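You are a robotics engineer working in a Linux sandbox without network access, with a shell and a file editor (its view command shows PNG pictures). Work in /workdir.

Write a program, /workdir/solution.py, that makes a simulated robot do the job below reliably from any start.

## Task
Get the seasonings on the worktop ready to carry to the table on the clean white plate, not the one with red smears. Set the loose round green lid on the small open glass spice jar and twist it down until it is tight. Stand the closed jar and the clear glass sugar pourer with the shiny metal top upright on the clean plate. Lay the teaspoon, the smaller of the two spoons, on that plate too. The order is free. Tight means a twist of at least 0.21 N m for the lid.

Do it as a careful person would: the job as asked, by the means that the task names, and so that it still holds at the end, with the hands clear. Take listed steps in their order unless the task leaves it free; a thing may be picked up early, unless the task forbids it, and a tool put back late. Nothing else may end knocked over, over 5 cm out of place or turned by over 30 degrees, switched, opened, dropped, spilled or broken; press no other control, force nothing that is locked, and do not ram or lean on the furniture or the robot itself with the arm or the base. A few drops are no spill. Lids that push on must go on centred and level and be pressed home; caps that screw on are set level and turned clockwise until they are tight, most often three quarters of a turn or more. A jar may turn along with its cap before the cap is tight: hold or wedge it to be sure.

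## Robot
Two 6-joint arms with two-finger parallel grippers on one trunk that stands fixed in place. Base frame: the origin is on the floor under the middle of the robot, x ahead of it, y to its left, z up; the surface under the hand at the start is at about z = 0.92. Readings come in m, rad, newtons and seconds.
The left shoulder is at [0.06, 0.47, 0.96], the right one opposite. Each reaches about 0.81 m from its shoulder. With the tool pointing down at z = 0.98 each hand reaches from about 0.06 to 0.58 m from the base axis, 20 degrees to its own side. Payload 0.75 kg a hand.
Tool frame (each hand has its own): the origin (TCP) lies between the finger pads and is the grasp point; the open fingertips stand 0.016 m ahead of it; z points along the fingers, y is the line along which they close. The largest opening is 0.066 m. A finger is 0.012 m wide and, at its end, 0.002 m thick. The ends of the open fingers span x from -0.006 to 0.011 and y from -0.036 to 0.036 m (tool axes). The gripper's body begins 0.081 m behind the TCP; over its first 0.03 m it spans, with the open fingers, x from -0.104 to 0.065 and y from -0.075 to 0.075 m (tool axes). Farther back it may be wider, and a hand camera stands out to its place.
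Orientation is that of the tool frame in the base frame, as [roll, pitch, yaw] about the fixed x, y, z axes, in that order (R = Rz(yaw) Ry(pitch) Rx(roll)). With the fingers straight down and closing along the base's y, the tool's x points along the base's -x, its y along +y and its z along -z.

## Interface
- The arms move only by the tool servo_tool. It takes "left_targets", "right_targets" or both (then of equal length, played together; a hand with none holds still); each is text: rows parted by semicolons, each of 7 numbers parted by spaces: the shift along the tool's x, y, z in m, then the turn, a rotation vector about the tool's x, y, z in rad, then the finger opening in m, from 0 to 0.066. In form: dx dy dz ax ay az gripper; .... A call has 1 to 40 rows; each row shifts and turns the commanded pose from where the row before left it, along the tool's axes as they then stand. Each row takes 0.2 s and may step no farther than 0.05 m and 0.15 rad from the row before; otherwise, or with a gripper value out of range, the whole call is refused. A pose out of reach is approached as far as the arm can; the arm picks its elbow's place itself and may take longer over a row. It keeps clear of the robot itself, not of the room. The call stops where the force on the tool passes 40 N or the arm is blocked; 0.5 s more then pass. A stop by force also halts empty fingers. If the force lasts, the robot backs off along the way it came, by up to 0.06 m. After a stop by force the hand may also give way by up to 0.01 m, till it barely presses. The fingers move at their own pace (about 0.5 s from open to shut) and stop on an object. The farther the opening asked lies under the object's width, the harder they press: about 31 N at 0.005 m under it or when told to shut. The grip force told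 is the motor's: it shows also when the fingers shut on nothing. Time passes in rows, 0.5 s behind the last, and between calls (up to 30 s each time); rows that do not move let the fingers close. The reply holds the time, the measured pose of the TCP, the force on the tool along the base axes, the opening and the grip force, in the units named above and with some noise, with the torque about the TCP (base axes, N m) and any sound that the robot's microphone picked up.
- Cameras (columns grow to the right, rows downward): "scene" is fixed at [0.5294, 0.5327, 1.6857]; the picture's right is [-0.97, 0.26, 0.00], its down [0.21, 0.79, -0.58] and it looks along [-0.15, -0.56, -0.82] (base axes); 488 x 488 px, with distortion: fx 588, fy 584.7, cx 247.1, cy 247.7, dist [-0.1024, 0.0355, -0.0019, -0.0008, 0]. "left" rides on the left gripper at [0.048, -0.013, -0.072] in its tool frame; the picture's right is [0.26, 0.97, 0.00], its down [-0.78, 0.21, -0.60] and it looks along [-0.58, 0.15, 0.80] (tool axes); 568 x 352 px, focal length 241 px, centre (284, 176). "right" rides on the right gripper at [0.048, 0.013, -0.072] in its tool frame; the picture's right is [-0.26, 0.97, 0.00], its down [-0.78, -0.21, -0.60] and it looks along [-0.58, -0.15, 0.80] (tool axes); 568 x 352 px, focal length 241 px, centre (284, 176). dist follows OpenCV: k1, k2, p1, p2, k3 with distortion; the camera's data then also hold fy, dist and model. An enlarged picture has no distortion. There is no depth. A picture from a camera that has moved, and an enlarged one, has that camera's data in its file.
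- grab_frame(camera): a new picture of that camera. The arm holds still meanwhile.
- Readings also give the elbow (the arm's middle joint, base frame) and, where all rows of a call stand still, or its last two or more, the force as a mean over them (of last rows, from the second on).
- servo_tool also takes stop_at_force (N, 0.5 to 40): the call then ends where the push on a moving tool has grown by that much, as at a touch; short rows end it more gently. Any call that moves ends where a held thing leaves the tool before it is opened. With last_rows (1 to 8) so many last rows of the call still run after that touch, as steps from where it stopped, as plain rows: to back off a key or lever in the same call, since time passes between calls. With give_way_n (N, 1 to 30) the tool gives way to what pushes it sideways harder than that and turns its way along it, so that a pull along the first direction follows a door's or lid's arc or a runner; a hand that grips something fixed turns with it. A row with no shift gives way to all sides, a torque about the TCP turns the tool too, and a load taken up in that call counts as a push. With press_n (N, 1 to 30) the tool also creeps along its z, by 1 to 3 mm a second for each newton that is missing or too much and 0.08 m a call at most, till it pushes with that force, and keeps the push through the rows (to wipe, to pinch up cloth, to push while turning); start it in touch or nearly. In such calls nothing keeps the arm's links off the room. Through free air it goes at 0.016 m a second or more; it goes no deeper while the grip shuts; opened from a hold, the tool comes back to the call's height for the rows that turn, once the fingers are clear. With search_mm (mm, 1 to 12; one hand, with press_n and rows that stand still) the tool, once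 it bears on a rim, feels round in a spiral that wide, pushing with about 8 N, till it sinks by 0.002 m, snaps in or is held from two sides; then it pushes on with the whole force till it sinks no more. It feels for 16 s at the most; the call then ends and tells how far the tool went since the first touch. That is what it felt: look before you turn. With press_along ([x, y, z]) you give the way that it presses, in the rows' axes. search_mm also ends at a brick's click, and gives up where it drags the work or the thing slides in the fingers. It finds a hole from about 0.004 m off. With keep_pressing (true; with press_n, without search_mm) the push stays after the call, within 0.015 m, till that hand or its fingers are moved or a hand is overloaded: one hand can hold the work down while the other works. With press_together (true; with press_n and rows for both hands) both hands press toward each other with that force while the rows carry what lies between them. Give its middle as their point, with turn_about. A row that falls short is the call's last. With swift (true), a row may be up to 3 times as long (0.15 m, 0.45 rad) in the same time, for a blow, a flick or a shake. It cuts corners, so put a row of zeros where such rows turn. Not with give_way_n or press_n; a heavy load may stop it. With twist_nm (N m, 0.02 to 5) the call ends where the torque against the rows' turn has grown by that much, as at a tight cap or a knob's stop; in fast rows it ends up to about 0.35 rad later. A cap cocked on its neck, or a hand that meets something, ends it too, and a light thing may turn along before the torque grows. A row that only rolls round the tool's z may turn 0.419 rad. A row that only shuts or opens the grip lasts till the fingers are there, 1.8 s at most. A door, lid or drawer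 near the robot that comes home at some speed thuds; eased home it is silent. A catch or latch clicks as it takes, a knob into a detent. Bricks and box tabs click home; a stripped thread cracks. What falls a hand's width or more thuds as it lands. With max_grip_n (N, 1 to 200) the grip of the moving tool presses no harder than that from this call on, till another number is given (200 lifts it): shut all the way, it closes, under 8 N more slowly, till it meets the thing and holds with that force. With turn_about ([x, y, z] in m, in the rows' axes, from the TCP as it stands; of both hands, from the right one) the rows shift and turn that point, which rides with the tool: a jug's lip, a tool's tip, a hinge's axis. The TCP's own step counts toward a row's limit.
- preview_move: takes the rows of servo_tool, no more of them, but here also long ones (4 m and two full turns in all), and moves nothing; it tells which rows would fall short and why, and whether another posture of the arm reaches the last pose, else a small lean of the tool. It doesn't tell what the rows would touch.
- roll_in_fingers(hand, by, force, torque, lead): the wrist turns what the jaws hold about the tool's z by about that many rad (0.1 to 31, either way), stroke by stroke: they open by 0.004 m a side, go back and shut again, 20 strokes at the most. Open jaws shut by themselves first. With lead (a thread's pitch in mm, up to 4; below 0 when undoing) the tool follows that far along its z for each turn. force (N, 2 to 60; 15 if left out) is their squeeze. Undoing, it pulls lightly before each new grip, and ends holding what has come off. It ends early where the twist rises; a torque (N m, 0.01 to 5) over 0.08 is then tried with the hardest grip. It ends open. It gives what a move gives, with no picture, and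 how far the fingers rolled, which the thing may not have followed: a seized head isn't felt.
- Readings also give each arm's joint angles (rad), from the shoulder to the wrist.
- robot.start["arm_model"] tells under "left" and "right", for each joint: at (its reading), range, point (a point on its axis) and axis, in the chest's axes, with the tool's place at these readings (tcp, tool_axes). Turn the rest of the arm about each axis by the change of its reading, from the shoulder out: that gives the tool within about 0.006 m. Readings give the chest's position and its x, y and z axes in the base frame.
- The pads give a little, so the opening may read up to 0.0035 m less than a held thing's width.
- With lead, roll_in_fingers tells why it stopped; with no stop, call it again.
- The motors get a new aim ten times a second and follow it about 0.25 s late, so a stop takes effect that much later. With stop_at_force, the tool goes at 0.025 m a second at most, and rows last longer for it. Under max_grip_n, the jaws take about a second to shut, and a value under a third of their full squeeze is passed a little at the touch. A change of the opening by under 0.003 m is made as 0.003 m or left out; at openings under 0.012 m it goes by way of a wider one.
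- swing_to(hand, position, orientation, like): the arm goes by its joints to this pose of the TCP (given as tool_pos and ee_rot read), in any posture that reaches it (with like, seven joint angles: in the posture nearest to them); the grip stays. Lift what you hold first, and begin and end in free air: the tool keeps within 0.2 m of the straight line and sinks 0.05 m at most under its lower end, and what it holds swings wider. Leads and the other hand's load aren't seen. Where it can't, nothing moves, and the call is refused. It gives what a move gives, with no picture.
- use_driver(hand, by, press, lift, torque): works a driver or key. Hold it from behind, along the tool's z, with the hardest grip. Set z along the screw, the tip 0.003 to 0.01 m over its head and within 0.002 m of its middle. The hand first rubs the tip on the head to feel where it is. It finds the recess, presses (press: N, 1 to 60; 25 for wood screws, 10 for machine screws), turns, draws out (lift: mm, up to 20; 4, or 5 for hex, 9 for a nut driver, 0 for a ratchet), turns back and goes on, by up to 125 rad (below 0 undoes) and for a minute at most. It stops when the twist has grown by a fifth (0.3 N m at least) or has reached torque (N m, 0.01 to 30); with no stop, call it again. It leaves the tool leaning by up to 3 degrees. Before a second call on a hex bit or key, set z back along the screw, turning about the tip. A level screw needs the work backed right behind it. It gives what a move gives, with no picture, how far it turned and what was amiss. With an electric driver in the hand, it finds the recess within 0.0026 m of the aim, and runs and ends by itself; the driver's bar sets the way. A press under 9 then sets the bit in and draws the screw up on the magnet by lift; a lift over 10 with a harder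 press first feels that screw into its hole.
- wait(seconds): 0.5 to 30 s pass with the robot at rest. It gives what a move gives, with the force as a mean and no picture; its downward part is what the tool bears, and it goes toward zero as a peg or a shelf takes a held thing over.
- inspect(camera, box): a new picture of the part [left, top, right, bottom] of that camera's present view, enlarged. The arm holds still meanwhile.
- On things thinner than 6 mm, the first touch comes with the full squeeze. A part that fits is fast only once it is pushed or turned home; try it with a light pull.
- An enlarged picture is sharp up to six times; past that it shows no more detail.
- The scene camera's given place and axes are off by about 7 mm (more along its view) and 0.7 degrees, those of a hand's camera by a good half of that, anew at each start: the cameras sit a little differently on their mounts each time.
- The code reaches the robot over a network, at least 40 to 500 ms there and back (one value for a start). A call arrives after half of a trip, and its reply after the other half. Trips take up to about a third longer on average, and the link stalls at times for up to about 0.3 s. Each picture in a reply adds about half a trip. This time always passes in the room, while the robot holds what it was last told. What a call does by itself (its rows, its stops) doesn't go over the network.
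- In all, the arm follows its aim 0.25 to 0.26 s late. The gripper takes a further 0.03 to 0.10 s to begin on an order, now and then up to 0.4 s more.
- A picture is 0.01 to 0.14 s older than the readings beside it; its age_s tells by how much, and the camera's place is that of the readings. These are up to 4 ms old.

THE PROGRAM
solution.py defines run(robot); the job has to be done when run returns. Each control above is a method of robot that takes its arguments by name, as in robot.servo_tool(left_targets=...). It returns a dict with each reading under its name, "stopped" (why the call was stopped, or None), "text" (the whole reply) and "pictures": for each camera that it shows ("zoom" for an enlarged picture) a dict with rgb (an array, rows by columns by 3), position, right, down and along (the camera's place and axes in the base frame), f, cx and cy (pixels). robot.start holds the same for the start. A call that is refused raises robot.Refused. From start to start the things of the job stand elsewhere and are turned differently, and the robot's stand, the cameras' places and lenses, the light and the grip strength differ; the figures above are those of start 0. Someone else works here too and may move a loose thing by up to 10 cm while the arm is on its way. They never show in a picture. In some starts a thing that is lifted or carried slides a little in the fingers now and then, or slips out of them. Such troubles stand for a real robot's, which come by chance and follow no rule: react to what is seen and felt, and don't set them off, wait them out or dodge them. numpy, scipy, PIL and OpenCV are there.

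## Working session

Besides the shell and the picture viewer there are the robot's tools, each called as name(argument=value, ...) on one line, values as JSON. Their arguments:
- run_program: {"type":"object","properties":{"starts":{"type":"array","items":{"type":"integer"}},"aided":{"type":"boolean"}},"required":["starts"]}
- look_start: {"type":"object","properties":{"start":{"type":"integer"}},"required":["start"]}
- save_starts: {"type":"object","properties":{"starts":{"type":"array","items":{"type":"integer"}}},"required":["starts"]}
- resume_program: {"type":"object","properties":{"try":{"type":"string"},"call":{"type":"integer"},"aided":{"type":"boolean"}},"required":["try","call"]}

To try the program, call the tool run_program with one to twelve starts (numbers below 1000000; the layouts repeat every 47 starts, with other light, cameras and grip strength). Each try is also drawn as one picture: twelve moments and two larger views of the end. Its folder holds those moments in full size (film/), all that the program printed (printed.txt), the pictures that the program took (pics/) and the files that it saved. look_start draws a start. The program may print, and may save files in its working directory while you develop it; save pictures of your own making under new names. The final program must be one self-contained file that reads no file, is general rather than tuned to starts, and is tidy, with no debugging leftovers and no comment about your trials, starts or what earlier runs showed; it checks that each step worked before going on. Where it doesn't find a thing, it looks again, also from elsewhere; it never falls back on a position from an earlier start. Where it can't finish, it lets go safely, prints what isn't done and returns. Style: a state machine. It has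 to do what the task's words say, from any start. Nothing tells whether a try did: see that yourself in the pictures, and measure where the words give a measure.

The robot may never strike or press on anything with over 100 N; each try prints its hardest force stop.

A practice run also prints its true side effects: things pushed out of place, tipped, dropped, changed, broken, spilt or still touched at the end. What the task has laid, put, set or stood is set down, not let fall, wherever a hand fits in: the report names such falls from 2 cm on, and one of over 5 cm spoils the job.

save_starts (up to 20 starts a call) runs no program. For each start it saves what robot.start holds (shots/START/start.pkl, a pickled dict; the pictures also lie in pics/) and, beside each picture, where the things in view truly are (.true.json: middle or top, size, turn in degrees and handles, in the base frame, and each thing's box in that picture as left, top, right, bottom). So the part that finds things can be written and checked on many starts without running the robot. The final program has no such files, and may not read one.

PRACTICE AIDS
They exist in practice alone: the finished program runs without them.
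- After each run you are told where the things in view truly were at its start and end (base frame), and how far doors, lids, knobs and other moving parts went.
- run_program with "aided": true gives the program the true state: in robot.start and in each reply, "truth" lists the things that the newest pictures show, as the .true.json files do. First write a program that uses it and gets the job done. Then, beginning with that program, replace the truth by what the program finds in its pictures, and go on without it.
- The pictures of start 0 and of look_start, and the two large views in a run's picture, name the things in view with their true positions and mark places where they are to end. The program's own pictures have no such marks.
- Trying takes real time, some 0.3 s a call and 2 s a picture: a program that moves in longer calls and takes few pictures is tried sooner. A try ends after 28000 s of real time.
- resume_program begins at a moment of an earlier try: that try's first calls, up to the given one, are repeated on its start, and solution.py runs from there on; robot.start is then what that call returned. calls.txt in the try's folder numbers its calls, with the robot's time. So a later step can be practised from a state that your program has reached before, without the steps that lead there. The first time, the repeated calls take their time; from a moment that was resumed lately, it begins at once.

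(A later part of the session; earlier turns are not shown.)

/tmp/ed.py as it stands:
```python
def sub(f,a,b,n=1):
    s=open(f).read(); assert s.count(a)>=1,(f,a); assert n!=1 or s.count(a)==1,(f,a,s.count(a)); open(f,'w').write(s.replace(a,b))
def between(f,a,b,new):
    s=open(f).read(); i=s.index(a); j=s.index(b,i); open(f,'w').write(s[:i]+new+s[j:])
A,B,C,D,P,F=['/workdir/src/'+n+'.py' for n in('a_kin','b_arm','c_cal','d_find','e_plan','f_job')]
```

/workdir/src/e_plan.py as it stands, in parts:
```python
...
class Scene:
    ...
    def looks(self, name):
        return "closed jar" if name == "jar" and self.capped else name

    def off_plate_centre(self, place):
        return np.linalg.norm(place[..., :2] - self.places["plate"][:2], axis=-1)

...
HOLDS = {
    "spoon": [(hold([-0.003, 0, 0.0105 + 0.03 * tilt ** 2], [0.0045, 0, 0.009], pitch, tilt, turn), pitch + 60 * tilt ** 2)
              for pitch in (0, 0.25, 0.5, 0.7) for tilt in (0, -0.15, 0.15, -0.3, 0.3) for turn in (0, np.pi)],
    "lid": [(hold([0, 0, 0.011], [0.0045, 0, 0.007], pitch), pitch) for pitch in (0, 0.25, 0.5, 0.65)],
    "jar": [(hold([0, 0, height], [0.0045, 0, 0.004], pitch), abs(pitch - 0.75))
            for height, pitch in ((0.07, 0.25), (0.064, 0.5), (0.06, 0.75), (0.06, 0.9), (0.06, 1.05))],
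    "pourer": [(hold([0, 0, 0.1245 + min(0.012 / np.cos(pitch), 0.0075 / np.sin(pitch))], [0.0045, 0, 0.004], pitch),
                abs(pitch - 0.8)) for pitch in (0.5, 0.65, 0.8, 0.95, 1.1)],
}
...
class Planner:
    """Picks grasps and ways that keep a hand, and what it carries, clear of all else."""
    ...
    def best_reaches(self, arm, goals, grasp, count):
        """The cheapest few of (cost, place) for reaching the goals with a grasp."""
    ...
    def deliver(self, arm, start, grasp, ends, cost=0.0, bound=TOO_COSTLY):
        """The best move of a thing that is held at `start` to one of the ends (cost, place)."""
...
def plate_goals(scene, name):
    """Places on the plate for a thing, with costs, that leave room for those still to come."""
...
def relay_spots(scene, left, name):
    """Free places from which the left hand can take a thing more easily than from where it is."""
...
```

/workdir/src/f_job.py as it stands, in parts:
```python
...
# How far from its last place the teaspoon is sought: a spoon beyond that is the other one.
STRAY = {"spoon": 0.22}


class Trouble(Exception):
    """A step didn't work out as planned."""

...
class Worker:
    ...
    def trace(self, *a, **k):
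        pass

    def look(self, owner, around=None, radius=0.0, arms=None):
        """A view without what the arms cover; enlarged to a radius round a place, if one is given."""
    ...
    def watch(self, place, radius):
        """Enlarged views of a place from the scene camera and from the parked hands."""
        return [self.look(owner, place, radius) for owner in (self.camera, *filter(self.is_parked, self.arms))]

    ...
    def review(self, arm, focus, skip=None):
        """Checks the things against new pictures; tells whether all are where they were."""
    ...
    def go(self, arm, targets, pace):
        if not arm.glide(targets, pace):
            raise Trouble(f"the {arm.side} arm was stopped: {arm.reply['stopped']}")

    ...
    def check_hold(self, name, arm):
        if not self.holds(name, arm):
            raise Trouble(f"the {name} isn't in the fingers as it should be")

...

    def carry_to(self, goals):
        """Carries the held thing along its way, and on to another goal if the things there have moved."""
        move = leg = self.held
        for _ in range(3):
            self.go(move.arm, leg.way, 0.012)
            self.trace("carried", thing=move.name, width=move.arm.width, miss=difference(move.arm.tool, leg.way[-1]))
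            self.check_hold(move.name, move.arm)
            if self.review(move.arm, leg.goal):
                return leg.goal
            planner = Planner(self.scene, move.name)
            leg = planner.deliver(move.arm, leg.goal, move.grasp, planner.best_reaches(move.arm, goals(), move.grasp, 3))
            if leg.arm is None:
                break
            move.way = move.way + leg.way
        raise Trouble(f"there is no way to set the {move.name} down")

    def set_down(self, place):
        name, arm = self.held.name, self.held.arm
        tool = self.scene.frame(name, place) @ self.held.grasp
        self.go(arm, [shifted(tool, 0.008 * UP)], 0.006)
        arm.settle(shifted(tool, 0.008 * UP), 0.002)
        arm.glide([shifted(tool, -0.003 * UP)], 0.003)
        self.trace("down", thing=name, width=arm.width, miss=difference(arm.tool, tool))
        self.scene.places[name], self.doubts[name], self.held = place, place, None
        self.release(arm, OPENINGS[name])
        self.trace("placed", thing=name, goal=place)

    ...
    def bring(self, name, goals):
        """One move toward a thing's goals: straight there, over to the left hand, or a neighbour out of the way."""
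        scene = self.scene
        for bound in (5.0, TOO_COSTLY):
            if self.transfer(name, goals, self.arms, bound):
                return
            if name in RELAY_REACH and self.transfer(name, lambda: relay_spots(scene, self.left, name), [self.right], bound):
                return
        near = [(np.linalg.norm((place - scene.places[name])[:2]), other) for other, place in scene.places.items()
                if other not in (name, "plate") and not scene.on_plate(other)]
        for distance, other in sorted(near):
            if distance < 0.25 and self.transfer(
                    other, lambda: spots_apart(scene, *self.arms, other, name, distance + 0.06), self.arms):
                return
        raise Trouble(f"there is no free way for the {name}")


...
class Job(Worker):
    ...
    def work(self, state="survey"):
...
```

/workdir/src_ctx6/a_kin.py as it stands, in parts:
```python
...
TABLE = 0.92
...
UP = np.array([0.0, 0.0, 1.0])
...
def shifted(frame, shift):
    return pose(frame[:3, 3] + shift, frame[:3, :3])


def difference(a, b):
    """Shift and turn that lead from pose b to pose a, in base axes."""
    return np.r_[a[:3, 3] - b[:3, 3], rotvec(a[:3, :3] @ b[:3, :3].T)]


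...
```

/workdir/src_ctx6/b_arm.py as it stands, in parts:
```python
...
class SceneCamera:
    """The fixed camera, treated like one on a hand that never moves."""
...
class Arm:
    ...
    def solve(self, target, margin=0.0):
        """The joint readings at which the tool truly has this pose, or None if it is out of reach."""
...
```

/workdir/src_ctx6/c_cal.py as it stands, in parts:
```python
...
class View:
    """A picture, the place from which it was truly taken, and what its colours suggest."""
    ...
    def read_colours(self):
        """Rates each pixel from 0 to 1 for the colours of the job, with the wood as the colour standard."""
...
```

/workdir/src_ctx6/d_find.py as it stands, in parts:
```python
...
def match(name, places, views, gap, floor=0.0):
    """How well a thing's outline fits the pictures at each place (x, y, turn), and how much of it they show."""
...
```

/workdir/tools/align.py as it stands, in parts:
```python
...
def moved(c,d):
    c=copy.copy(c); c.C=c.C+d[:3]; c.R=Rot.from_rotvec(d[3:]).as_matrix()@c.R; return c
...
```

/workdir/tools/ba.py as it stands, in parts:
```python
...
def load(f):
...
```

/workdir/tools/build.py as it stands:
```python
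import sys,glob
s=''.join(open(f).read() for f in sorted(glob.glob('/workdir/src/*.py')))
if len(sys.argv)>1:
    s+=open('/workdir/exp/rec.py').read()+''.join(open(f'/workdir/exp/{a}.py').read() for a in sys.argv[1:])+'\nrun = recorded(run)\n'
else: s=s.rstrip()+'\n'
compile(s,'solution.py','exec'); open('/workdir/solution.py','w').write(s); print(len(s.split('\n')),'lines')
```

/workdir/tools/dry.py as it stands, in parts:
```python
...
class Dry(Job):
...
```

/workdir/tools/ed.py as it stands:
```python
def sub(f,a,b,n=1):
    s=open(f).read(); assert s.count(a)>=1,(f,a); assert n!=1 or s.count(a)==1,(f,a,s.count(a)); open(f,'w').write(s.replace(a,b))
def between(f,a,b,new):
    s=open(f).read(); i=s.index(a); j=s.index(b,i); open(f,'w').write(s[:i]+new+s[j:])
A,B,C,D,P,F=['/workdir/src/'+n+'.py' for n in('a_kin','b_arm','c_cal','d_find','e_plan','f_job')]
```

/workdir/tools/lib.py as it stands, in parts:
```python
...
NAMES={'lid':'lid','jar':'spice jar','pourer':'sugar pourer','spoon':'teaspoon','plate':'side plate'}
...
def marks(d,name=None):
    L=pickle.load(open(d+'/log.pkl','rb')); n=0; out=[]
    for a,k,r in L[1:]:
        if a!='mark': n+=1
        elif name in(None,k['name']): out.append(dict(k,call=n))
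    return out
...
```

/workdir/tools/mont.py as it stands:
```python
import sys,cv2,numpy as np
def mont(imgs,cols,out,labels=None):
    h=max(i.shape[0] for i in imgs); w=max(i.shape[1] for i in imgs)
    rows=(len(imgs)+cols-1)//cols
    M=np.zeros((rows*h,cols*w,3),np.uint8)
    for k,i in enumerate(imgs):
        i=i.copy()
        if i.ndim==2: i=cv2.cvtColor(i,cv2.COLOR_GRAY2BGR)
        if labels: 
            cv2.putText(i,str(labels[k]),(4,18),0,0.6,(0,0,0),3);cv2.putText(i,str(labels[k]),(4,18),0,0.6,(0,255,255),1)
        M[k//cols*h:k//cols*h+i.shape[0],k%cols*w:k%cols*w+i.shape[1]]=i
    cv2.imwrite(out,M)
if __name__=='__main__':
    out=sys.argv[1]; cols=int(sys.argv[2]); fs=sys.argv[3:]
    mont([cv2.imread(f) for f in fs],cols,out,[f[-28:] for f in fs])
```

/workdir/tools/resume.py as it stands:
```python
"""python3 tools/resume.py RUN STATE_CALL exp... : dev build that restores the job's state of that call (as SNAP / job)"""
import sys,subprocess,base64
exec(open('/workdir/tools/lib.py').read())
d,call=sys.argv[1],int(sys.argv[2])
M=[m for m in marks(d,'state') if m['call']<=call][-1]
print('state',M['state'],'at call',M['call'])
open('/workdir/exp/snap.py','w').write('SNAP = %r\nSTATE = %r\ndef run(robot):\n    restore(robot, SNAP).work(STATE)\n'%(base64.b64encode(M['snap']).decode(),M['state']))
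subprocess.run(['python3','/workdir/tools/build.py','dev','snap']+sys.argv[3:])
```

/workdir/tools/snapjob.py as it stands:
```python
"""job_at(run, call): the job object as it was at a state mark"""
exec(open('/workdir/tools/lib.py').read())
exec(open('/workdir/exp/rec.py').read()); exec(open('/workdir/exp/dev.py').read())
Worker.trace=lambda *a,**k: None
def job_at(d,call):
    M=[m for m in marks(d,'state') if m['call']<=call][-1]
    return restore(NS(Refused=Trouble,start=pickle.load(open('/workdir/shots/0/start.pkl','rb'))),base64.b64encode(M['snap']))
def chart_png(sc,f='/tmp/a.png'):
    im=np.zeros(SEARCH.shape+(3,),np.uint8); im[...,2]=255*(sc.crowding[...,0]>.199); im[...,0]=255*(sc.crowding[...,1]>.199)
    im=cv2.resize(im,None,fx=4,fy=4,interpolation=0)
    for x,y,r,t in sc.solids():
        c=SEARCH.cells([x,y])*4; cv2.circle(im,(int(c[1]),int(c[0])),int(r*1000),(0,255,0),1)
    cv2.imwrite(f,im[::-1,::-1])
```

View /tmp/a.png

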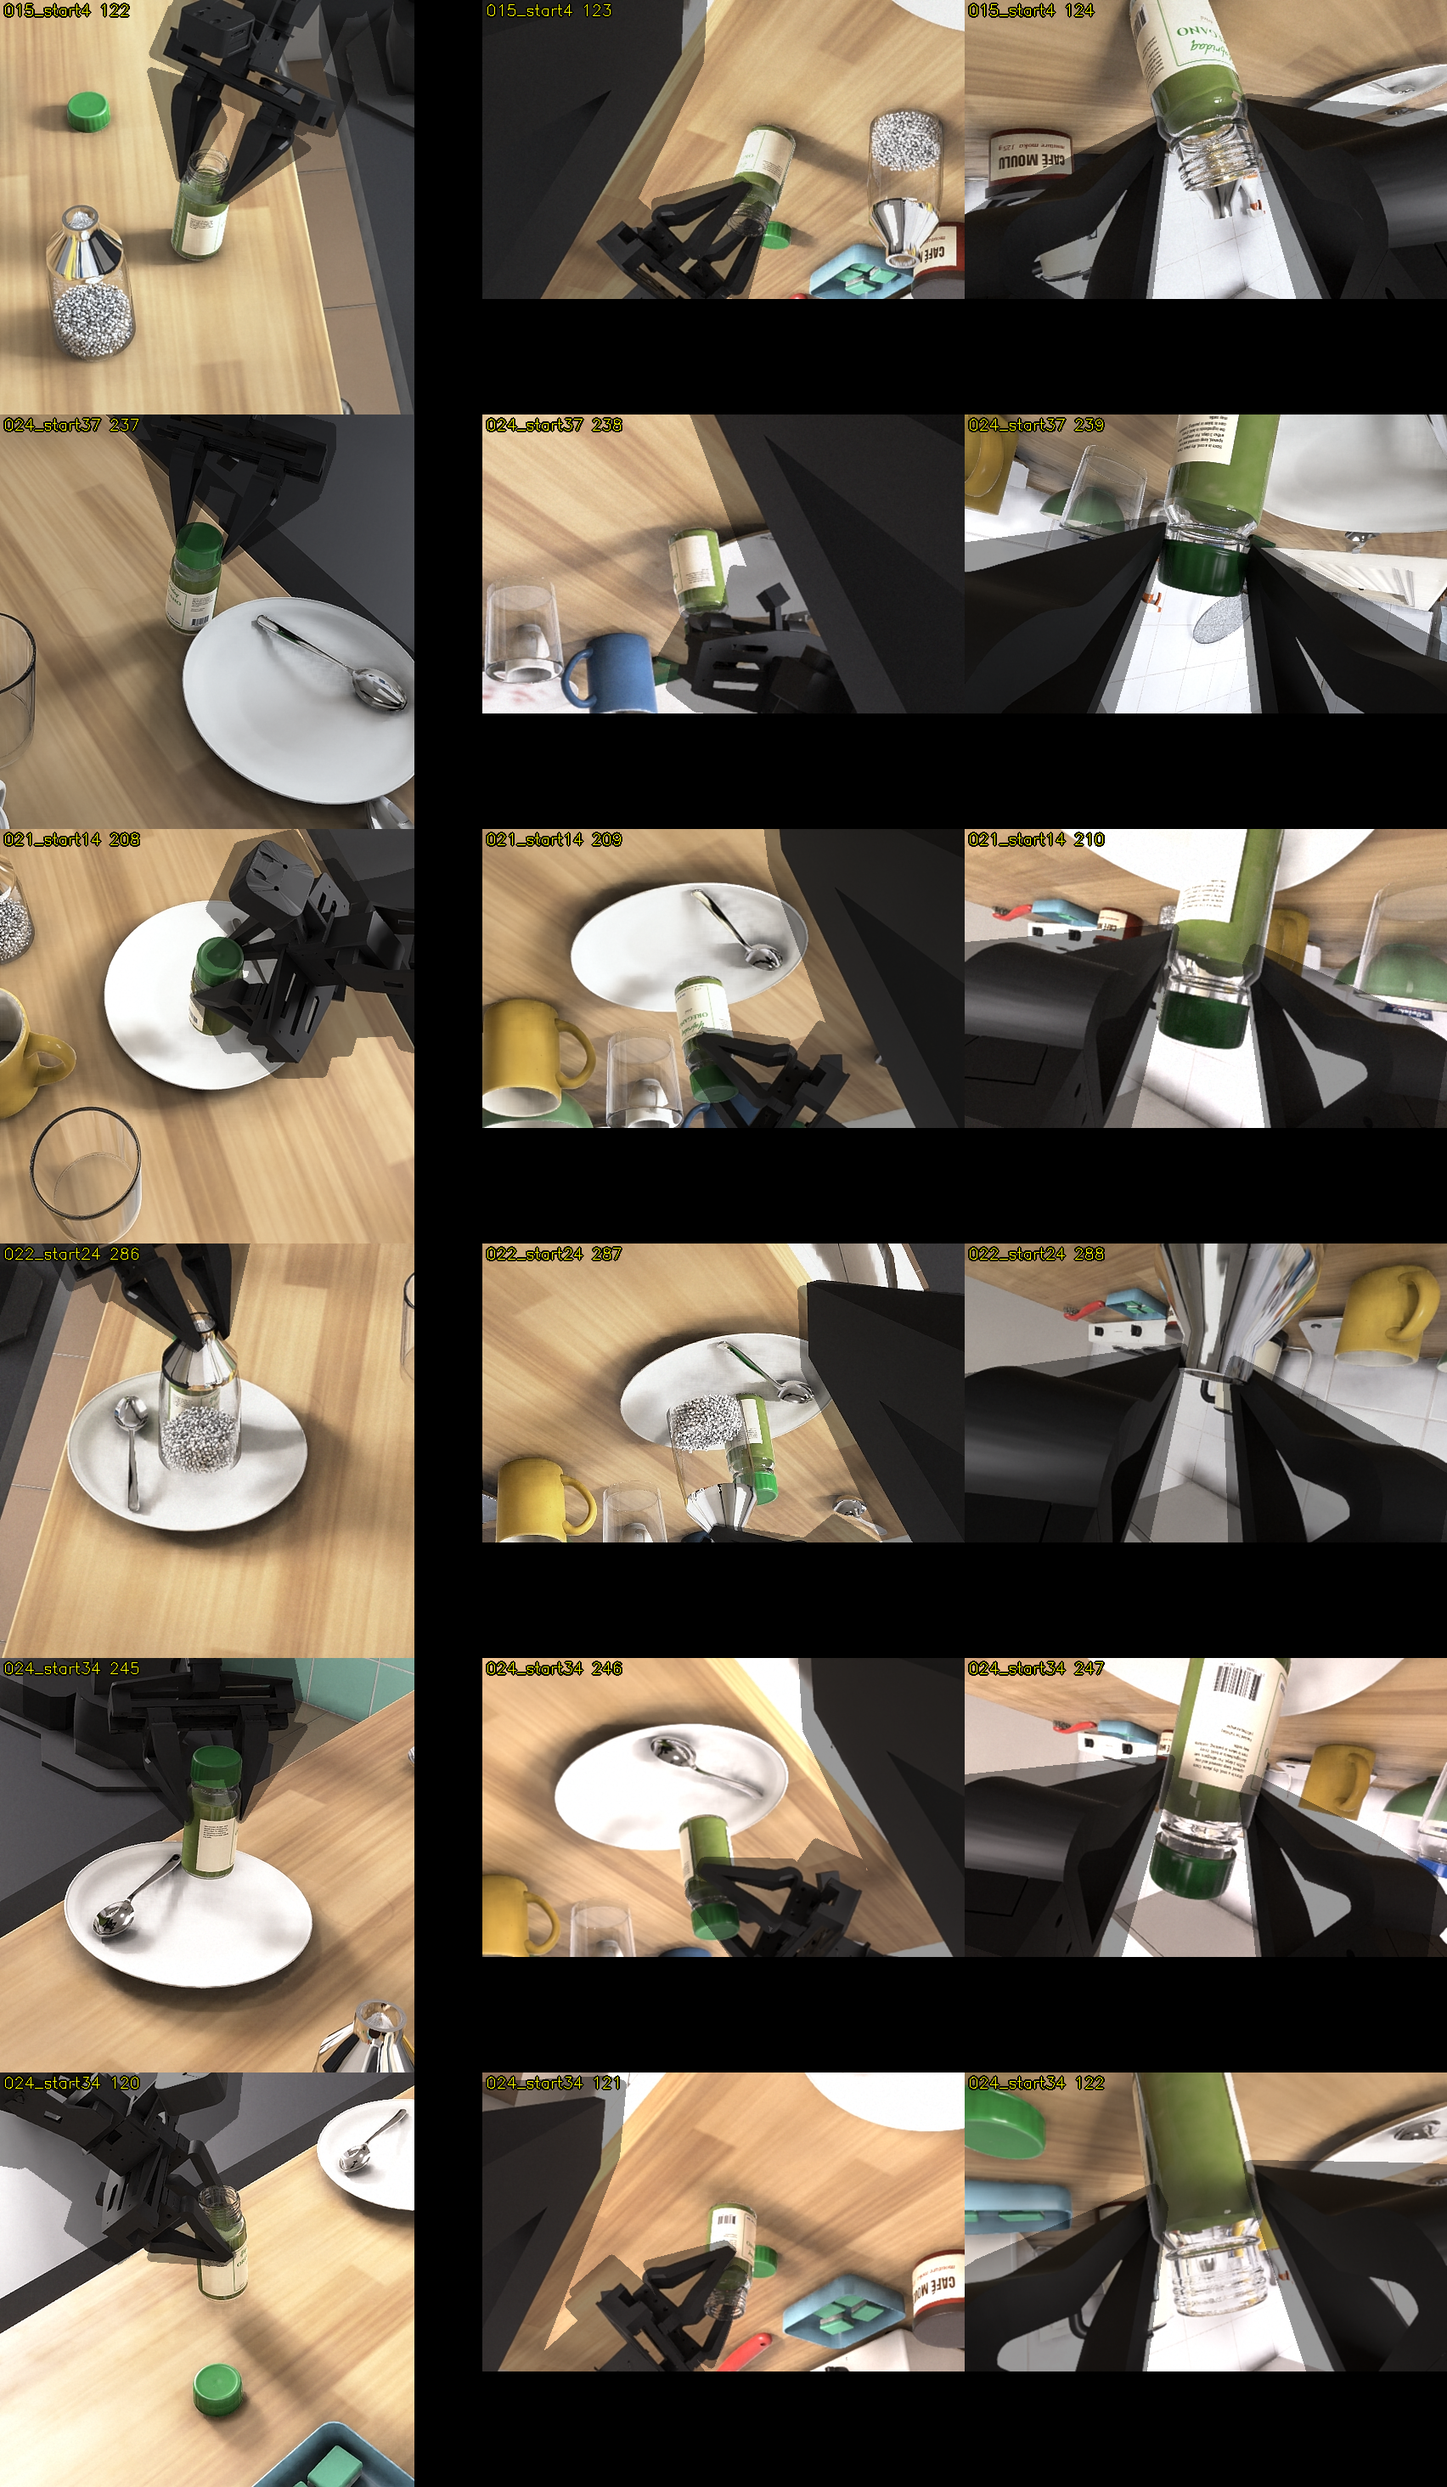

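```bash
cd /workdir && cat > tools/held_ds.py <<'EOF'
"""collects the views after each carry -> /tmp/held.pkl"""
exec(open('/workdir/tools/lib.py').read())
out=[]
for d in sorted(glob.glob('/workdir/runs/0[12]*_start*')):
    if int(d.split('/')[-1][:3])<15 or not os.path.exists(d+'/log.pkl'): continue
    M=marks(d); plan=None; L=None
    for i,m in enumerate(M):
        if m['name']=='plan' and m.get('arm'): plan=m
        if m['name']=='shut': shut=m
        if m['name']=='carried' and plan and m['thing'] in('jar','pourer'):
            k=0 if plan['arm']=='left' else 1; nm=NAMES[m['thing']]; nx=M[i+1] if i+1<len(M) else None
            if nx is None or nx['name']!='review': continue
            a=np.array(shut['truth'][nm]['centre']); b=np.array(nx['truth'][nm]['centre']); Ta,Tb=shut['tools'][k],nx['tools'][k]
            rel=Tb[:3,:3]@(Tb[:3,:3].T@(b-Tb[:3,3])-Ta[:3,:3].T@(a-Ta[:3,3]))
            if L is None:
                L=[(k_,r) for n_,k_,r in pickle.load(open(d+'/log.pkl','rb'))[1:] if n_!='mark']
            V=[(k_['camera'],r['view'],list(r['pictures'].values())[0]) for k_,r in L[m['call']:nx['call']] if 'view' in r]
            out.append(dict(d=d[-13:],call=m['call'],name=m['thing'],capped='lid' not in m['places'],frame=Tb@np.linalg.inv(plan['grasp']),grasp=plan['grasp'],slide=-rel[2],tilt=nx['truth'][nm]['tilt'],V=V,side=plan['arm']))
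pickle.dump(out,open('/tmp/held.pkl','wb')); print(len(out))
EOF
python3 tools/held_ds.py; cat > /tmp/t.py <<'EOF'
exec(open('/workdir/tools/lib.py').read())
def mk(side,w,p):
    p=dict(p); p['rgb']=cv2.imdecode(p['png'],1); o=SceneCamera(); o.wood=list(w['wood']); o.side=side
    v=View(o,p); v.eye,v.axes=w['eye'],w['axes']; v.clear=np.unpackbits(w['clear'])[:v.clear.size].reshape(v.clear.shape).astype(np.float32); o.wood=list(w['wood']); v.read_colours(); return v
D=pickle.load(open('/tmp/held.pkl','rb')); S=np.arange(-.006,.041,.002); R=collections.defaultdict(list)
for e in D:
    V=[mk(*x) for x in e['V']]; kind='closed jar' if e['name']=='jar' and e['capped'] else e['name']; f=e['frame']; pl=f[:3,3]*[1,1,0]
    for tag,W in(('own',V[-1:]),('all',V),('far',V[:-1])):
        sc=np.array([match(kind,pl[None],W,.003,f[2,3]-TABLE-s)[0][0] for s in S]); R[kind,tag].append((e['d'],e['call'],1e3*e['slide'],1e3*S[sc.argmax()],sc.max(),sc[3]))
for k,r in R.items():
    er=np.array([x[3]-x[2] for x in r]); print(k,len(r),np.percentile(er,[0,5,25,50,75,95,100]).round(1),'score',np.percentile([x[4] for x in r],[0,10,50]))
    print('    ',[(x[0][-10:],round(x[2]),round(x[3])) for x in r if x[2]>3.5])
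EOF
python3 /tmp/t.py
```

```text
116
('jar', 'own') 40 [-6.2 -2.7 -1.9 -0.4  0.4  2.8 16.6] score [0.3  0.39 0.46]
     [('015_start4', 19, 16)]
('jar', 'all') 40 [-5.9 -2.7 -1.7 -0.3  0.4  0.8  2.5] score [0.27 0.43 0.52]
     [('015_start4', 19, 16)]
('jar', 'far') 40 [-6.4 -6.2 -4.2 -1.  -0.   1.6 26.1] score [0.18 0.47 0.57]
     [('015_start4', 19, 20)]
('closed jar', 'own') 40 [-5.6 -5.1 -4.  -1.8 -0.1  2.   5.9] score [0.26 0.35 0.44]
     [('015_start2', 4, 4), ('21_start14', 6, 8), ('24_start37', 32, 30), ('24_start37', 31, 30), ('24_start37', 31, 30)]
('closed jar', 'all') 40 [-5.6 -4.7 -2.6 -1.5 -0.   2.9  3.7] score [0.27 0.33 0.42]
     [('015_start2', 4, 4), ('21_start14', 6, 8), ('24_start37', 32, 30), ('24_start37', 31, 30), ('24_start37', 31, 30)]
('closed jar', 'far') 40 [-5.6 -2.6 -1.5  0.6  3.3  8.8 11.9] score [0.2  0.31 0.44]
     [('015_start2', 4, 2), ('21_start14', 6, 18), ('24_start37', 32, 40), ('24_start37', 31, 40), ('24_start37', 31, 40)]
('pourer', 'own') 36 [-8.8 -7.5 -6.8 -6.5 -6.1 -5.5 -4.5] score [0. 0. 0.]
     []
('pourer', 'all') 36 [-6.7 -5.  -2.8 -1.8  1.3  4.7 20.9] score [0.21 0.31 0.43]
     []
('pourer', 'far') 36 [-6.7 -5.  -2.8 -1.8  1.3  4.7 20.9] score [0.21 0.31 0.43]
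     []
```

```bash
cd /workdir && rm -rf src_ctx7 && cp -r src src_ctx7 && cat > /tmp/e.py <<'EOF'
exec(open('/workdir/tools/ed.py').read())
sub(P,"for pitch in (0.5, 0.65, 0.8, 0.95, 1.1)],","for pitch in (0.5, 0.65, 0.8, 0.95, 1.1, 1.25, 1.4)],")
sub(P,"(0.06, 0.9), (0.06, 1.05))],","(0.06, 0.9), (0.06, 1.05), (0.064, 1.25))],")
sub(F,'''STRAY = {"spoon": 0.22}
''','''STRAY = {"spoon": 0.22}
# A jar that has slid down in the fingers would push the plate: it is checked at these distances from the plate's middle.
RIM_STOPS = (0.09, 0.135)
SLIDES = np.arange(0, 0.042, 0.002)
''')
between(F,"    def carry_to(self, goals):","    def set_down(",'''    def allow_for_slide(self):
        """Sees whether the held jar has slid down in the fingers, and raises the rest of its way by as much."""
        move = self.held
        foot = (move.arm.tool @ np.linalg.inv(move.grasp))[:3, 3]
        views = self.watch(foot, 0.12) + [self.look(move.arm)]
        scores = np.array([match(self.scene.looks("jar"), foot[None] * [1, 1, 0], views, 0.003, foot[2] - TABLE - slide)[0][0]
                           for slide in SLIDES])
        slide = SLIDES[scores.argmax()]
        self.trace("slide", thing="jar", slide=slide, best=scores.max(), none=scores[:3].max())
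        if slide < 0.007 or scores.max() < scores[:3].max() + 0.03:
            return False
        move.grasp, move.way = shifted(move.grasp, slide * UP), [shifted(tool, slide * UP) for tool in move.way]
        return True

    def carry_along(self, way):
        """Carries the held thing; the jar with stops before and on the plate's rim."""
        move, legs = self.held, [way]
        if move.name == "jar":
            feet = (np.array(way) @ np.linalg.inv(move.grasp))[:, :3, 3]
            legs = np.split(way, np.flatnonzero(np.diff(np.digitize(self.scene.off_plate_centre(feet), RIM_STOPS))) + 1)
        for leg in legs:
            self.go(move.arm, leg, 0.012)
            self.check_hold(move.name, move.arm)
            if move.name == "jar" and self.allow_for_slide() and leg is not legs[-1]:
                raise Trouble("the jar has slid in the fingers")

    def carry_to(self, goals):
        """Carries the held thing along its way, and on to another goal if the things there have moved."""
        move = part = self.held
        for _ in range(3):
            self.carry_along(part.way)
            self.trace("carried", thing=move.name, width=move.arm.width, miss=difference(move.arm.tool, part.way[-1]))
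            if self.review(move.arm, part.goal):
                return part.goal
            planner = Planner(self.scene, move.name)
            part = planner.deliver(move.arm, part.goal, move.grasp, planner.best_reaches(move.arm, goals(), move.grasp, 3))
            if part.arm is None:
                break
            move.way = move.way + part.way
        raise Trouble(f"there is no way to set the {move.name} down")

''')
sub(F,"relay_spots(scene, self.left, name), [self.right], bound)","relay_spots(scene, self.left, name), self.arms, bound)")
sub(F,"straight there, over to the left hand, or a neighbour out of the way","straight there, nearer to the left hand, or a neighbour out of the way")
EOF
python3 /tmp/e.py; cat > /tmp/t.py <<'EOF'
exec(open('/workdir/tools/snapjob.py').read())
j=job_at('runs/024_start34',257); sc=j.scene
t=time.time(); m=Planner(sc,'pourer').move(j.arms,plate_goals(sc,'pourer')); print(m.cost,m.arm.side,np.arccos(-m.grasp[2,2]),m.goal,time.time()-t)
for T in m.way: print(T[:3,3]*1e3,m.arm.solve(T))
EOF
python3 /tmp/t.py 2>&1 | grep -v Deprec; cat tools/mc.py
```

```text
3.316344840564549 right 1.4000000000000001 [0.42 0.13 1.02] 0.7460734844207764
[ 635.66   12.06 1073.23] [ 0.72  0.77  0.9  -0.06  0.06 -0.02]
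[ 623.08   18.68 1073.23] [ 0.74  0.74  0.95 -0.06  0.04 -0.02]
[ 610.49   25.29 1073.23] [ 0.76  0.72  0.99 -0.06  0.02 -0.02]
[ 597.91   31.91 1073.23] [ 0.77  0.7   1.03 -0.06  0.01 -0.02]
[ 585.33   38.52 1073.23] [ 0.79  0.68  1.06 -0.06 -0.01 -0.02]
[ 572.75   45.14 1073.23] [ 0.81  0.66  1.09 -0.06 -0.02 -0.02]
[ 560.17   51.75 1073.23] [ 0.83  0.64  1.12 -0.06 -0.04 -0.02]
[ 547.59   58.37 1076.1 ] [ 0.85  0.63  1.14 -0.06 -0.04 -0.02]
[ 535.01   64.99 1084.66] [ 0.87  0.61  1.15 -0.06 -0.03 -0.02]
[ 522.44   71.6  1093.23] [ 0.89  0.59  1.15 -0.06 -0.01 -0.02]
[ 509.86   78.22 1093.23] [ 0.91  0.58  1.17 -0.06 -0.02 -0.02]
[ 497.29   84.84 1093.23] [ 0.93  0.57  1.19 -0.06 -0.03 -0.02]
[ 484.72   91.46 1093.23] [ 0.95  0.56  1.21 -0.06 -0.03 -0.02]
[ 472.14   98.08 1093.23] [ 0.97  0.55  1.22 -0.06 -0.04 -0.02]
[ 459.57  104.7  1093.23] [ 0.99  0.54  1.23 -0.06 -0.04 -0.02]
[ 447.    111.32 1093.23] [ 1.01  0.54  1.24 -0.06 -0.05 -0.02]
[ 434.44  117.94 1093.23] [ 1.03  0.53  1.25 -0.06 -0.05 -0.02]
[ 421.87  124.57 1093.23] [ 1.05  0.53  1.25 -0.06 -0.05 -0.02]
"""planner Monte Carlo: one thing displaced 5-10 cm just before it is first taken"""
src=open('/workdir/tools/dry.py').read().split("if __name__")[0]; exec(src)
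class MC(Dry):
    def setup(s,rng,who):
        s.rng,s.who=rng,who
    def nudge(s,name):
        if s.who!=name: return False
        s.who=None; sc=s.scene
        for _ in range(300):
            p=sc.places[name]+s.rng.uniform(.05,.1)*heading(s.rng.uniform(0,7))+(name=='spoon')*s.rng.uniform(-.5,.5)*UP
            cyl=cylinders(name,pose([p[0],p[1],TABLE],rot_z(p[2])))
            g=min(sc.gap(np.array([x,y,TABLE]),sc.solids([name]))-r for x,y,r,_ in cyl)
            if g>.008 and (cyl[:,0]-.6*cyl[:,2]).min()>sc.edge: break
        else: return False
        s.out.append('NUDGE %s->(%.3f %.3f)'%(name,p[0],p[1])); sc.shift(name,p); return True
    def transfer(s,name,goals,arms,bound=TOO_COSTLY):
        if s.nudge(name) or s.nudge('plate'): return True
        return Dry.transfer(s,name,goals,arms,bound)
    def steady_jar(s):
        if s.nudge('jar') or s.nudge('lid'): return 'choose'
        return Dry.steady_jar(s)
a,b=map(int,sys.argv[1:3])
for seed in range(a,b):
    rng=np.random.default_rng(seed); n=seed%40; j=MC(n); j.setup(rng,sys.argv[3] if len(sys.argv)>3 else THINGS[(seed//40+seed)%5])
    import io
    with contextlib.redirect_stdout(io.StringIO()) as f: j.work('choose')
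    print(seed,n,'FAIL' if j.out[-1:]!=['OK'] or 'NOLID' in ' '.join(j.out) else 'ok',' | '.join(j.out),f.getvalue().replace('\n',' '),flush=True)
```

```bash
cd /workdir && python3 tools/resume.py runs/024_start34 257 2>&1 | grep -v Deprec
```

```text
1722 lines
state look_again at call 257
```

resume_program(try="runs/024_start34", call=257, aided=true)

```text
start 34: the program ran to its end; ended at 514 s after 77 calls; force stops 0; side effects: none; picture: runs/025_start34/film.png
truly, at the start (base frame, m): teaspoon middle [0.395, -0.142, 0.927], turned -81.0 degrees; side plate middle [0.397, 0.146, 0.93], turned -3.0 degrees; spice jar middle [0.508, -0.074, 0.97], turned 124.0 degrees; sugar pourer middle [0.633, 0.01, 0.987], turned -147.0 degrees; lid middle [0.48, -0.2, 0.929], turned -90.0 degrees; dishwasher tablet middle [0.597, -0.192, 0.931], turned -86.0 degrees; dishwasher tablet middle [0.596, -0.233, 0.931], turned -96.0 degrees; coffee tin lid middle [0.655, -0.095, 0.988], turned -90.0 degrees; tablet dish middle [0.615, -0.23, 0.934], turned -90.0 degrees; dishwasher tablet middle [0.635, -0.21, 0.931], turned -82.0 degrees; ground coffee tin middle [0.655, -0.095, 0.955], turned -90.0 degrees; dishwasher tablet middle [0.632, -0.262, 0.931], turned -102.0 degrees
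truly, at the end (base frame, m): teaspoon middle [0.354, 0.14, 0.937], turned -78.0 degrees; side plate middle [0.397, 0.146, 0.93], turned -3.0 degrees; spice jar middle [0.388, 0.186, 0.976], turned 141.0 degrees; sugar pourer middle [0.421, 0.126, 0.994], turned -130.0 degrees; lid middle [0.388, 0.186, 1.021], turned -81.0 degrees
truly, parts that move: kitchen scale tare button slides from 0 (shut) to 2 (open) mm: -0 at the start, -0 to -0 on the way, -0 at the end; top drawer slides from 0 (shut) to 585 (open) mm: 0 at the start, 0 to 0 on the way, 0 at the end; kettle switch turns from 0 (shut) to 14 (open) degrees: 0 at the start, 0 to 0 on the way, 0 at the end; kettle lid turns from 0 (shut) to 82 (open) degrees: -0 at the start, -0 to -0 on the way, -0 at the end; left hot plate heat dial turns from 210 (shut) to 0 (open) degrees: 210 at the start, 210 to 210 on the way, 210 at the end; store cupboard drawer slides from 0 (shut) to 585 (open) mm: 0 at the start, 0 to 0 on the way, 0 at the end; second drawer slides from 0 (shut) to 585 (open) mm: 0 at the start, 0 to 0 on the way, 0 at the end
In stand_pourer: the right arm was stopped: stopped in row 13 (right hand): the held thing left the tool; the commanded pose is now the measured one.
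```

```bash
cd /workdir && python3 tools/tr.py runs/025_start34 | cut -c1-220; ls runs/025_start34/film
```

```text
0 0s state look_again
3 0s again plate score=0.764 shift=[-0.2  0.   0. ] err=[4.4 3.2] z10 tilt 0
6 0s again jar score=0.76 shift=[-0.3  0.1  0. ] err=[2.7 2. ] z56 tilt 0
9 0s again pourer score=0.677 shift=[ 0.  -0.8  0. ] err=[5.1 3.3] z67 tilt 0
12 0s again spoon score=0.652 shift=[ 0.6 -0.2 -6. ] err=[3.5 2.9] z17 tilt 3
12 0s state stand_pourer
12 0s plan pourer cost=3.322 right goal=[423. 127.  59.] p1.40
21 448s at grasp pourer miss=[-0.4 -0.4  0.2  0.2 -0.2  0.3] err=[5.1 3.3]
22 450s shut pourer width=25.2 miss=[ 0.4 -0.1  0.7  0.1  0.   0.2]
23 servo_tool >> stopped in row 13 (right hand): the held thing left the tool; the commanded pose is now the measured one
23 454s trouble 
23 454s state recover
28 466s state look_again
31 466s again plate score=0.768 shift=[0.1 0.  0. ] err=[4.5 3.2] z10 tilt 0
34 466s again jar score=0.761 shift=[0.2 0.1 0. ] err=[2.9 2.1] z56 tilt 0
37 466s again pourer score=0.75 shift=[ 38.6 -17.5   0. ] err=[3.9 1.7] z67 tilt 0
40 466s again spoon score=0.646 shift=[-0.5  0.3  0. ] err=[3.  3.2] z17 tilt 3
40 466s state stand_pourer
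40 466s plan pourer cost=2.35 right goal=[423. 127.  59.] p1.40
51 486s at grasp pourer miss=[ 0.1  0.1  0.2  0.1 -0.2  0.3] err=[3.9 1.7]
52 487s shut pourer width=25.8 miss=[ 0.2 -0.2 -0.2  0.2 -0.   0.2]
53 493s carried pourer width=25.8 miss=[ 1.7 -0.4 -1.5 -0.  -0.3  0.3]
58 498s down pourer width=25.8 miss=[ 0.3  0.6 -0.   0.3 -0.2  0.5]
60 501s placed pourer goal=[423. 127.  59.] z74 tilt 0
60 501s state look_again
65 509s again pourer score=0.675 shift=[ 0.6 -1.4  0. ] err=[ 3.  -0.1] z74 tilt 0
65 509s state check
68 509s again plate score=0.618 shift=[-0.2 -0.3  0. ] err=[4.3 2.9] z10 tilt 0
71 509s again jar score=0.709 shift=[-0.3  0.2  0. ] err=[2.6 2.3] z56 tilt 0
74 509s again pourer score=0.633 shift=[-0.4  0.5  0. ] err=[2.6 0.4] z74 tilt 0
77 509s again spoon score=0.685 shift=[  1.9  -0.5 -30. ] err=[4.9 2.7] z17 tilt 3
00_0s.png
01_19s.png
02_44s.png
03_66s.png
04_127s.png
05_153s.png
06_194s.png
07_233s.png
08_303s.png
09_355s.png
10_442s.png
11_514s.png
```

View /workdir/runs/025_start34/film.png

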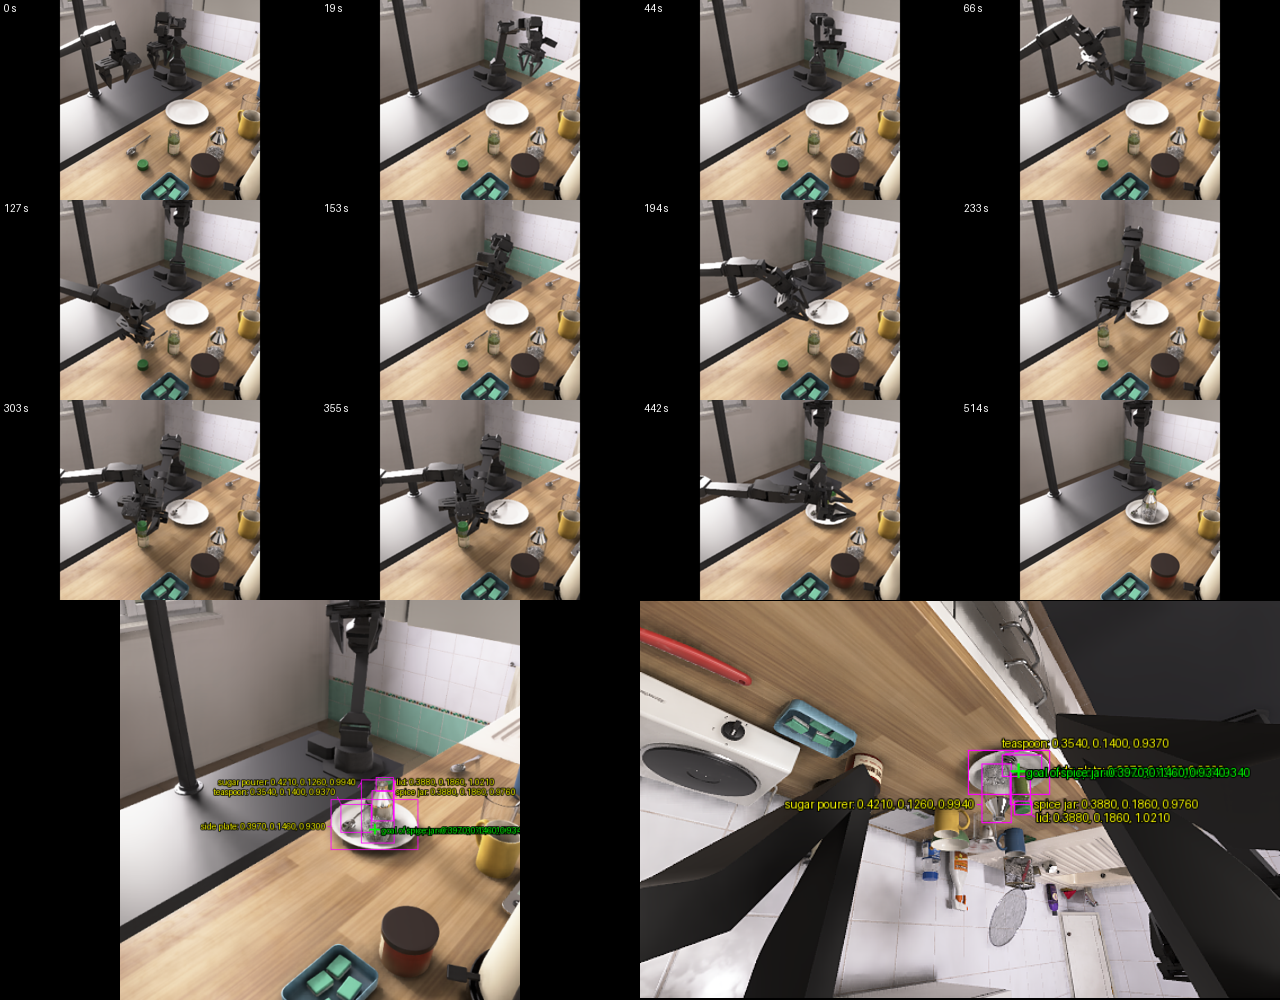

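```bash
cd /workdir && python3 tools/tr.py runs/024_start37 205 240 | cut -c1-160
```

```text
211 369s stroke lid torques=[12, 12, 4, 8, 10, 30, 32, 31, 39, 42, 45] turned=4.783
217 385s state look_again
222 394s again jar score=0.791 shift=[-3.  4.  0.] err=[-1.9  2.6] z50 tilt 0
222 394s state stand_jar
222 394s plan jar cost=3.111 left goal=[396. 332.  35.] p0.90
233 411s at grasp jar miss=[ 0.4  0.2 -0.6 -0.3 -0.   0.2] err=[-1.9  2.6]
234 413s shut jar width=41.1 miss=[ 0.7  0.6 -0.8 -0.2  0.1  0.3]
236 425s carried jar width=37.2 miss=[-1.8 -1.5  3.9 -1.7 -0.6 -0.2]
     rv: pla 0.01/2.4, spo 0.06/1.6
240 427s carried jar width=37.2 miss=[-1.9 -1.1  3.4 -1.6 -0.5 -0. ]
```

```bash
cd /workdir && python3 tools/resume.py runs/024_start37 222 2>&1 | grep -v Deprec
```

```text
1722 lines
state stand_jar at call 222
```

resume_program(try="runs/024_start37", call=222, aided=true)

```text
start 37: the program ran to its end; ended at 551 s after 111 calls; force stops 0; side effects: none; picture: runs/026_start37/film.png
truly, at the start (base frame, m): teaspoon middle [0.452, -0.027, 0.927], turned -146.0 degrees; side plate middle [0.398, 0.292, 0.93], turned 70.0 degrees; spice jar middle [0.512, -0.117, 0.97], turned -10.0 degrees; sugar pourer middle [0.622, 0.085, 0.987], turned 153.0 degrees; lid middle [0.48, -0.2, 0.929], turned -90.0 degrees; dishwasher tablet middle [0.597, -0.192, 0.931], turned -86.0 degrees; coffee tin lid middle [0.655, -0.095, 0.988], turned -90.0 degrees; dishwasher tablet middle [0.596, -0.233, 0.931], turned -96.0 degrees; ground coffee tin middle [0.655, -0.095, 0.955], turned -90.0 degrees; tablet dish middle [0.615, -0.23, 0.934], turned -90.0 degrees; dishwasher tablet middle [0.635, -0.21, 0.931], turned -82.0 degrees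; mug middle [0.648, 0.225, 0.967], turned 155.0 degrees; tumbler middle [0.605, 0.345, 0.966], turned -90.0 degrees
truly, at the end (base frame, m): teaspoon middle [0.356, 0.283, 0.937], turned 102.0 degrees; side plate middle [0.398, 0.292, 0.93], turned 70.0 degrees; spice jar middle [0.397, 0.329, 0.976], turned 77.0 degrees; sugar pourer middle [0.411, 0.265, 0.994], turned 155.0 degrees; lid middle [0.397, 0.329, 1.021], turned -12.0 degrees
truly, parts that move: kitchen scale tare button slides from 0 (shut) to 2 (open) mm: -0 at the start, -0 to -0 on the way, -0 at the end; top drawer slides from 0 (shut) to 585 (open) mm: 0 at the start, 0 to 0 on the way, 0 at the end; kettle switch turns from 0 (shut) to 14 (open) degrees: 0 at the start, 0 to 0 on the way, 0 at the end; left hot plate heat dial turns from 210 (shut) to 0 (open) degrees: 210 at the start, 210 to 210 on the way, 210 at the end; store cupboard drawer slides from 0 (shut) to 585 (open) mm: 0 at the start, 0 to 0 on the way, 0 at the end; kettle lid turns from 0 (shut) to 82 (open) degrees: -0 at the start, -0 to -0 on the way, -0 at the end
In stand_jar: the jar has slid in the fingers.
```

```bash
cd /workdir && python3 tools/tr.py runs/026_start37 | cut -c1-200 | grep -v "again \(plate\|spoon\)"
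```

```text
0 0s state stand_jar
0 0s plan jar cost=3.111 left goal=[396. 332.  35.] p0.90
11 412s at grasp jar miss=[-0.6 -0.3 -1.  -0.4 -0.2 -0.1] err=[-1.9  3.6]
12 413s shut jar width=41.1 miss=[-0.3 -0.6 -1.1 -0.5 -0.2 -0. ]
16 421s slide jar slide=0.028 best=0.241 none=0.014
16 421s trouble 
16 421s state recover
20 434s down jar width=37.2 miss=[ 0.9 -0.5  3.3 -0.3 -0.6  0. ]
22 438s placed jar goal=[ 401. -119.  -60.] z50 tilt 0
25 447s state look_again
31 447s again jar score=0.834 shift=[  2.4 -12.5   0. ] err=[-2.5  2.1] z50 tilt 0
34 447s again pourer score=0.78 shift=[-0.7  0.8  0. ] err=[-1.5  1.4] z67 tilt 0
37 447s state stand_jar
37 447s plan jar cost=3.237 left goal=[396. 331.  35.] p0.90
48 468s at grasp jar miss=[-0.2 -0.1 -0.2 -0.2 -0.1 -0.2] err=[-2.5  2.1]
49 470s shut jar width=41.6 miss=[ 0.5  0.5 -0.4 -0.2 -0.   0. ]
53 478s slide jar slide=0.0 best=0.445 none=0.445
57 480s slide jar slide=0.0 best=0.371 none=0.371
61 485s slide jar slide=0.002 best=0.409 none=0.409
61 485s carried jar width=41.1 miss=[-1.8  0.1  3.2 -1.3 -0.4  0.1]
67 492s down jar width=41.1 miss=[-0.7 -0.1  0.1 -1.2 -0.3  0.1]
69 497s placed jar goal=[396. 331.  35.] z56 tilt 0
69 497s state look_again
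74 505s again jar score=0.676 shift=[-1.1 -1.4  0. ] err=[-2.5  0.9] z56 tilt 0
74 505s state stand_pourer
74 505s plan pourer cost=2.654 left goal=[411. 266. -30.] p0.95
85 521s at grasp pourer miss=[ 0.8 -0.9  0.4 -0.2 -0.5 -0.2] err=[-1.5  1.4]
86 523s shut pourer width=26.0 miss=[ 1.7 -1.1 -0.4 -0.4 -0.8 -0.1]
87 530s carried pourer width=26.0 miss=[-0.8  1.7  5.1 -0.6 -0.6  0.1]
93 536s down pourer width=26.0 miss=[-0.9 -0.2  1.4 -1.  -0.5  0. ]
95 541s placed pourer goal=[411. 266. -30.] z74 tilt 0
95 541s state look_again
99 546s again pourer score=0.651 shift=[-0.1 -2.1  0. ] err=[ 0.  -1.1] z74 tilt 0
99 546s state check
105 546s again jar score=0.694 shift=[0.  0.1 0. ] err=[-2.5  1. ] z56 tilt 0
108 546s again pourer score=0.627 shift=[-0.8 -1.7  0. ] err=[-0.8 -2.8] z74 tilt 0
```

```bash
cd /workdir && cat > exp/flat.py <<'EOF'
HOLDS["pourer"] = [(g, 3 * abs(np.arccos(-g[2, 2]) - 1.4)) for g, _ in HOLDS["pourer"]]
EOF
python3 tools/build.py dev flat && python3 - <<'EOF'
exec(open('/workdir/tools/dry.py').read().split("if __name__")[0]); exec(open('/workdir/exp/flat.py').read())
for n in (35,36,38,39,7,12):
    j=Dry(n); j.work('choose'); print(n,' | '.join(j.out),flush=True)
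EOF
```

```text
1719 lines
35 spo:l 1.3 p0.5 (-0.046 -0.009) 1s | jar:r 1.5 p0.8 (0.350 -0.100) 1s | cap 0.5 0.7 | jar:l 2.1 p0.8 (0.000 0.038) 1s | pou:l 2.6 p1.2 (0.008 -0.030) 2s | OK
36 spo:l 3.0 p0.7 (-0.043 0.018) 1s | jar:r 1.0 p0.8 (0.375 -0.125) 0s | cap 0.4 0.0 | jar:l 2.4 p0.9 (0.019 0.033) 1s | pou:r 1.8 p1.4 (-0.008 -0.030) 1s | OK
38 spo:l 0.6 p0.0 (-0.046 -0.009) 0s | jar:r 1.4 p0.8 (0.350 -0.100) 0s | cap 0.5 0.0 | jar:l 1.9 p0.8 (0.000 0.039) 1s | pou:r 2.5 p1.4 (0.008 -0.030) 1s | OK
39 spo:r 1.9 p0.5 (-0.047 0.000) 0s | jar:r 1.4 p0.8 (0.350 -0.175) 0s | cap 0.7 0.0 | jar:r 2.5 p0.9 (0.010 0.037) 1s | pou:r 2.0 p1.4 (0.008 -0.030) 1s | OK
7 spoon:X(0s) | spoon:X(0s) | spo:l 8.3 p0.7 (-0.046 0.009) 0s | jar:r 2.1 p0.8 (0.400 -0.125) 0s | cap 1.1 0.1 | jar:l 2.3 p0.9 (0.010 0.037) 1s | pou:r 2.0 p1.4 (0.008 -0.030) 1s | OK
12 spoon:X(0s) | spoon:X(0s) | spo:l 9.3 p0.8 (-0.046 -0.009) 0s | jar:r 2.1 p0.8 (0.400 -0.125) 2s | cap 0.7 0.0 | jar:l 2.1 p0.9 (-0.010 0.037) 0s | pou:r 2.0 p1.4 (0.022 -0.022) 1s | OK
```

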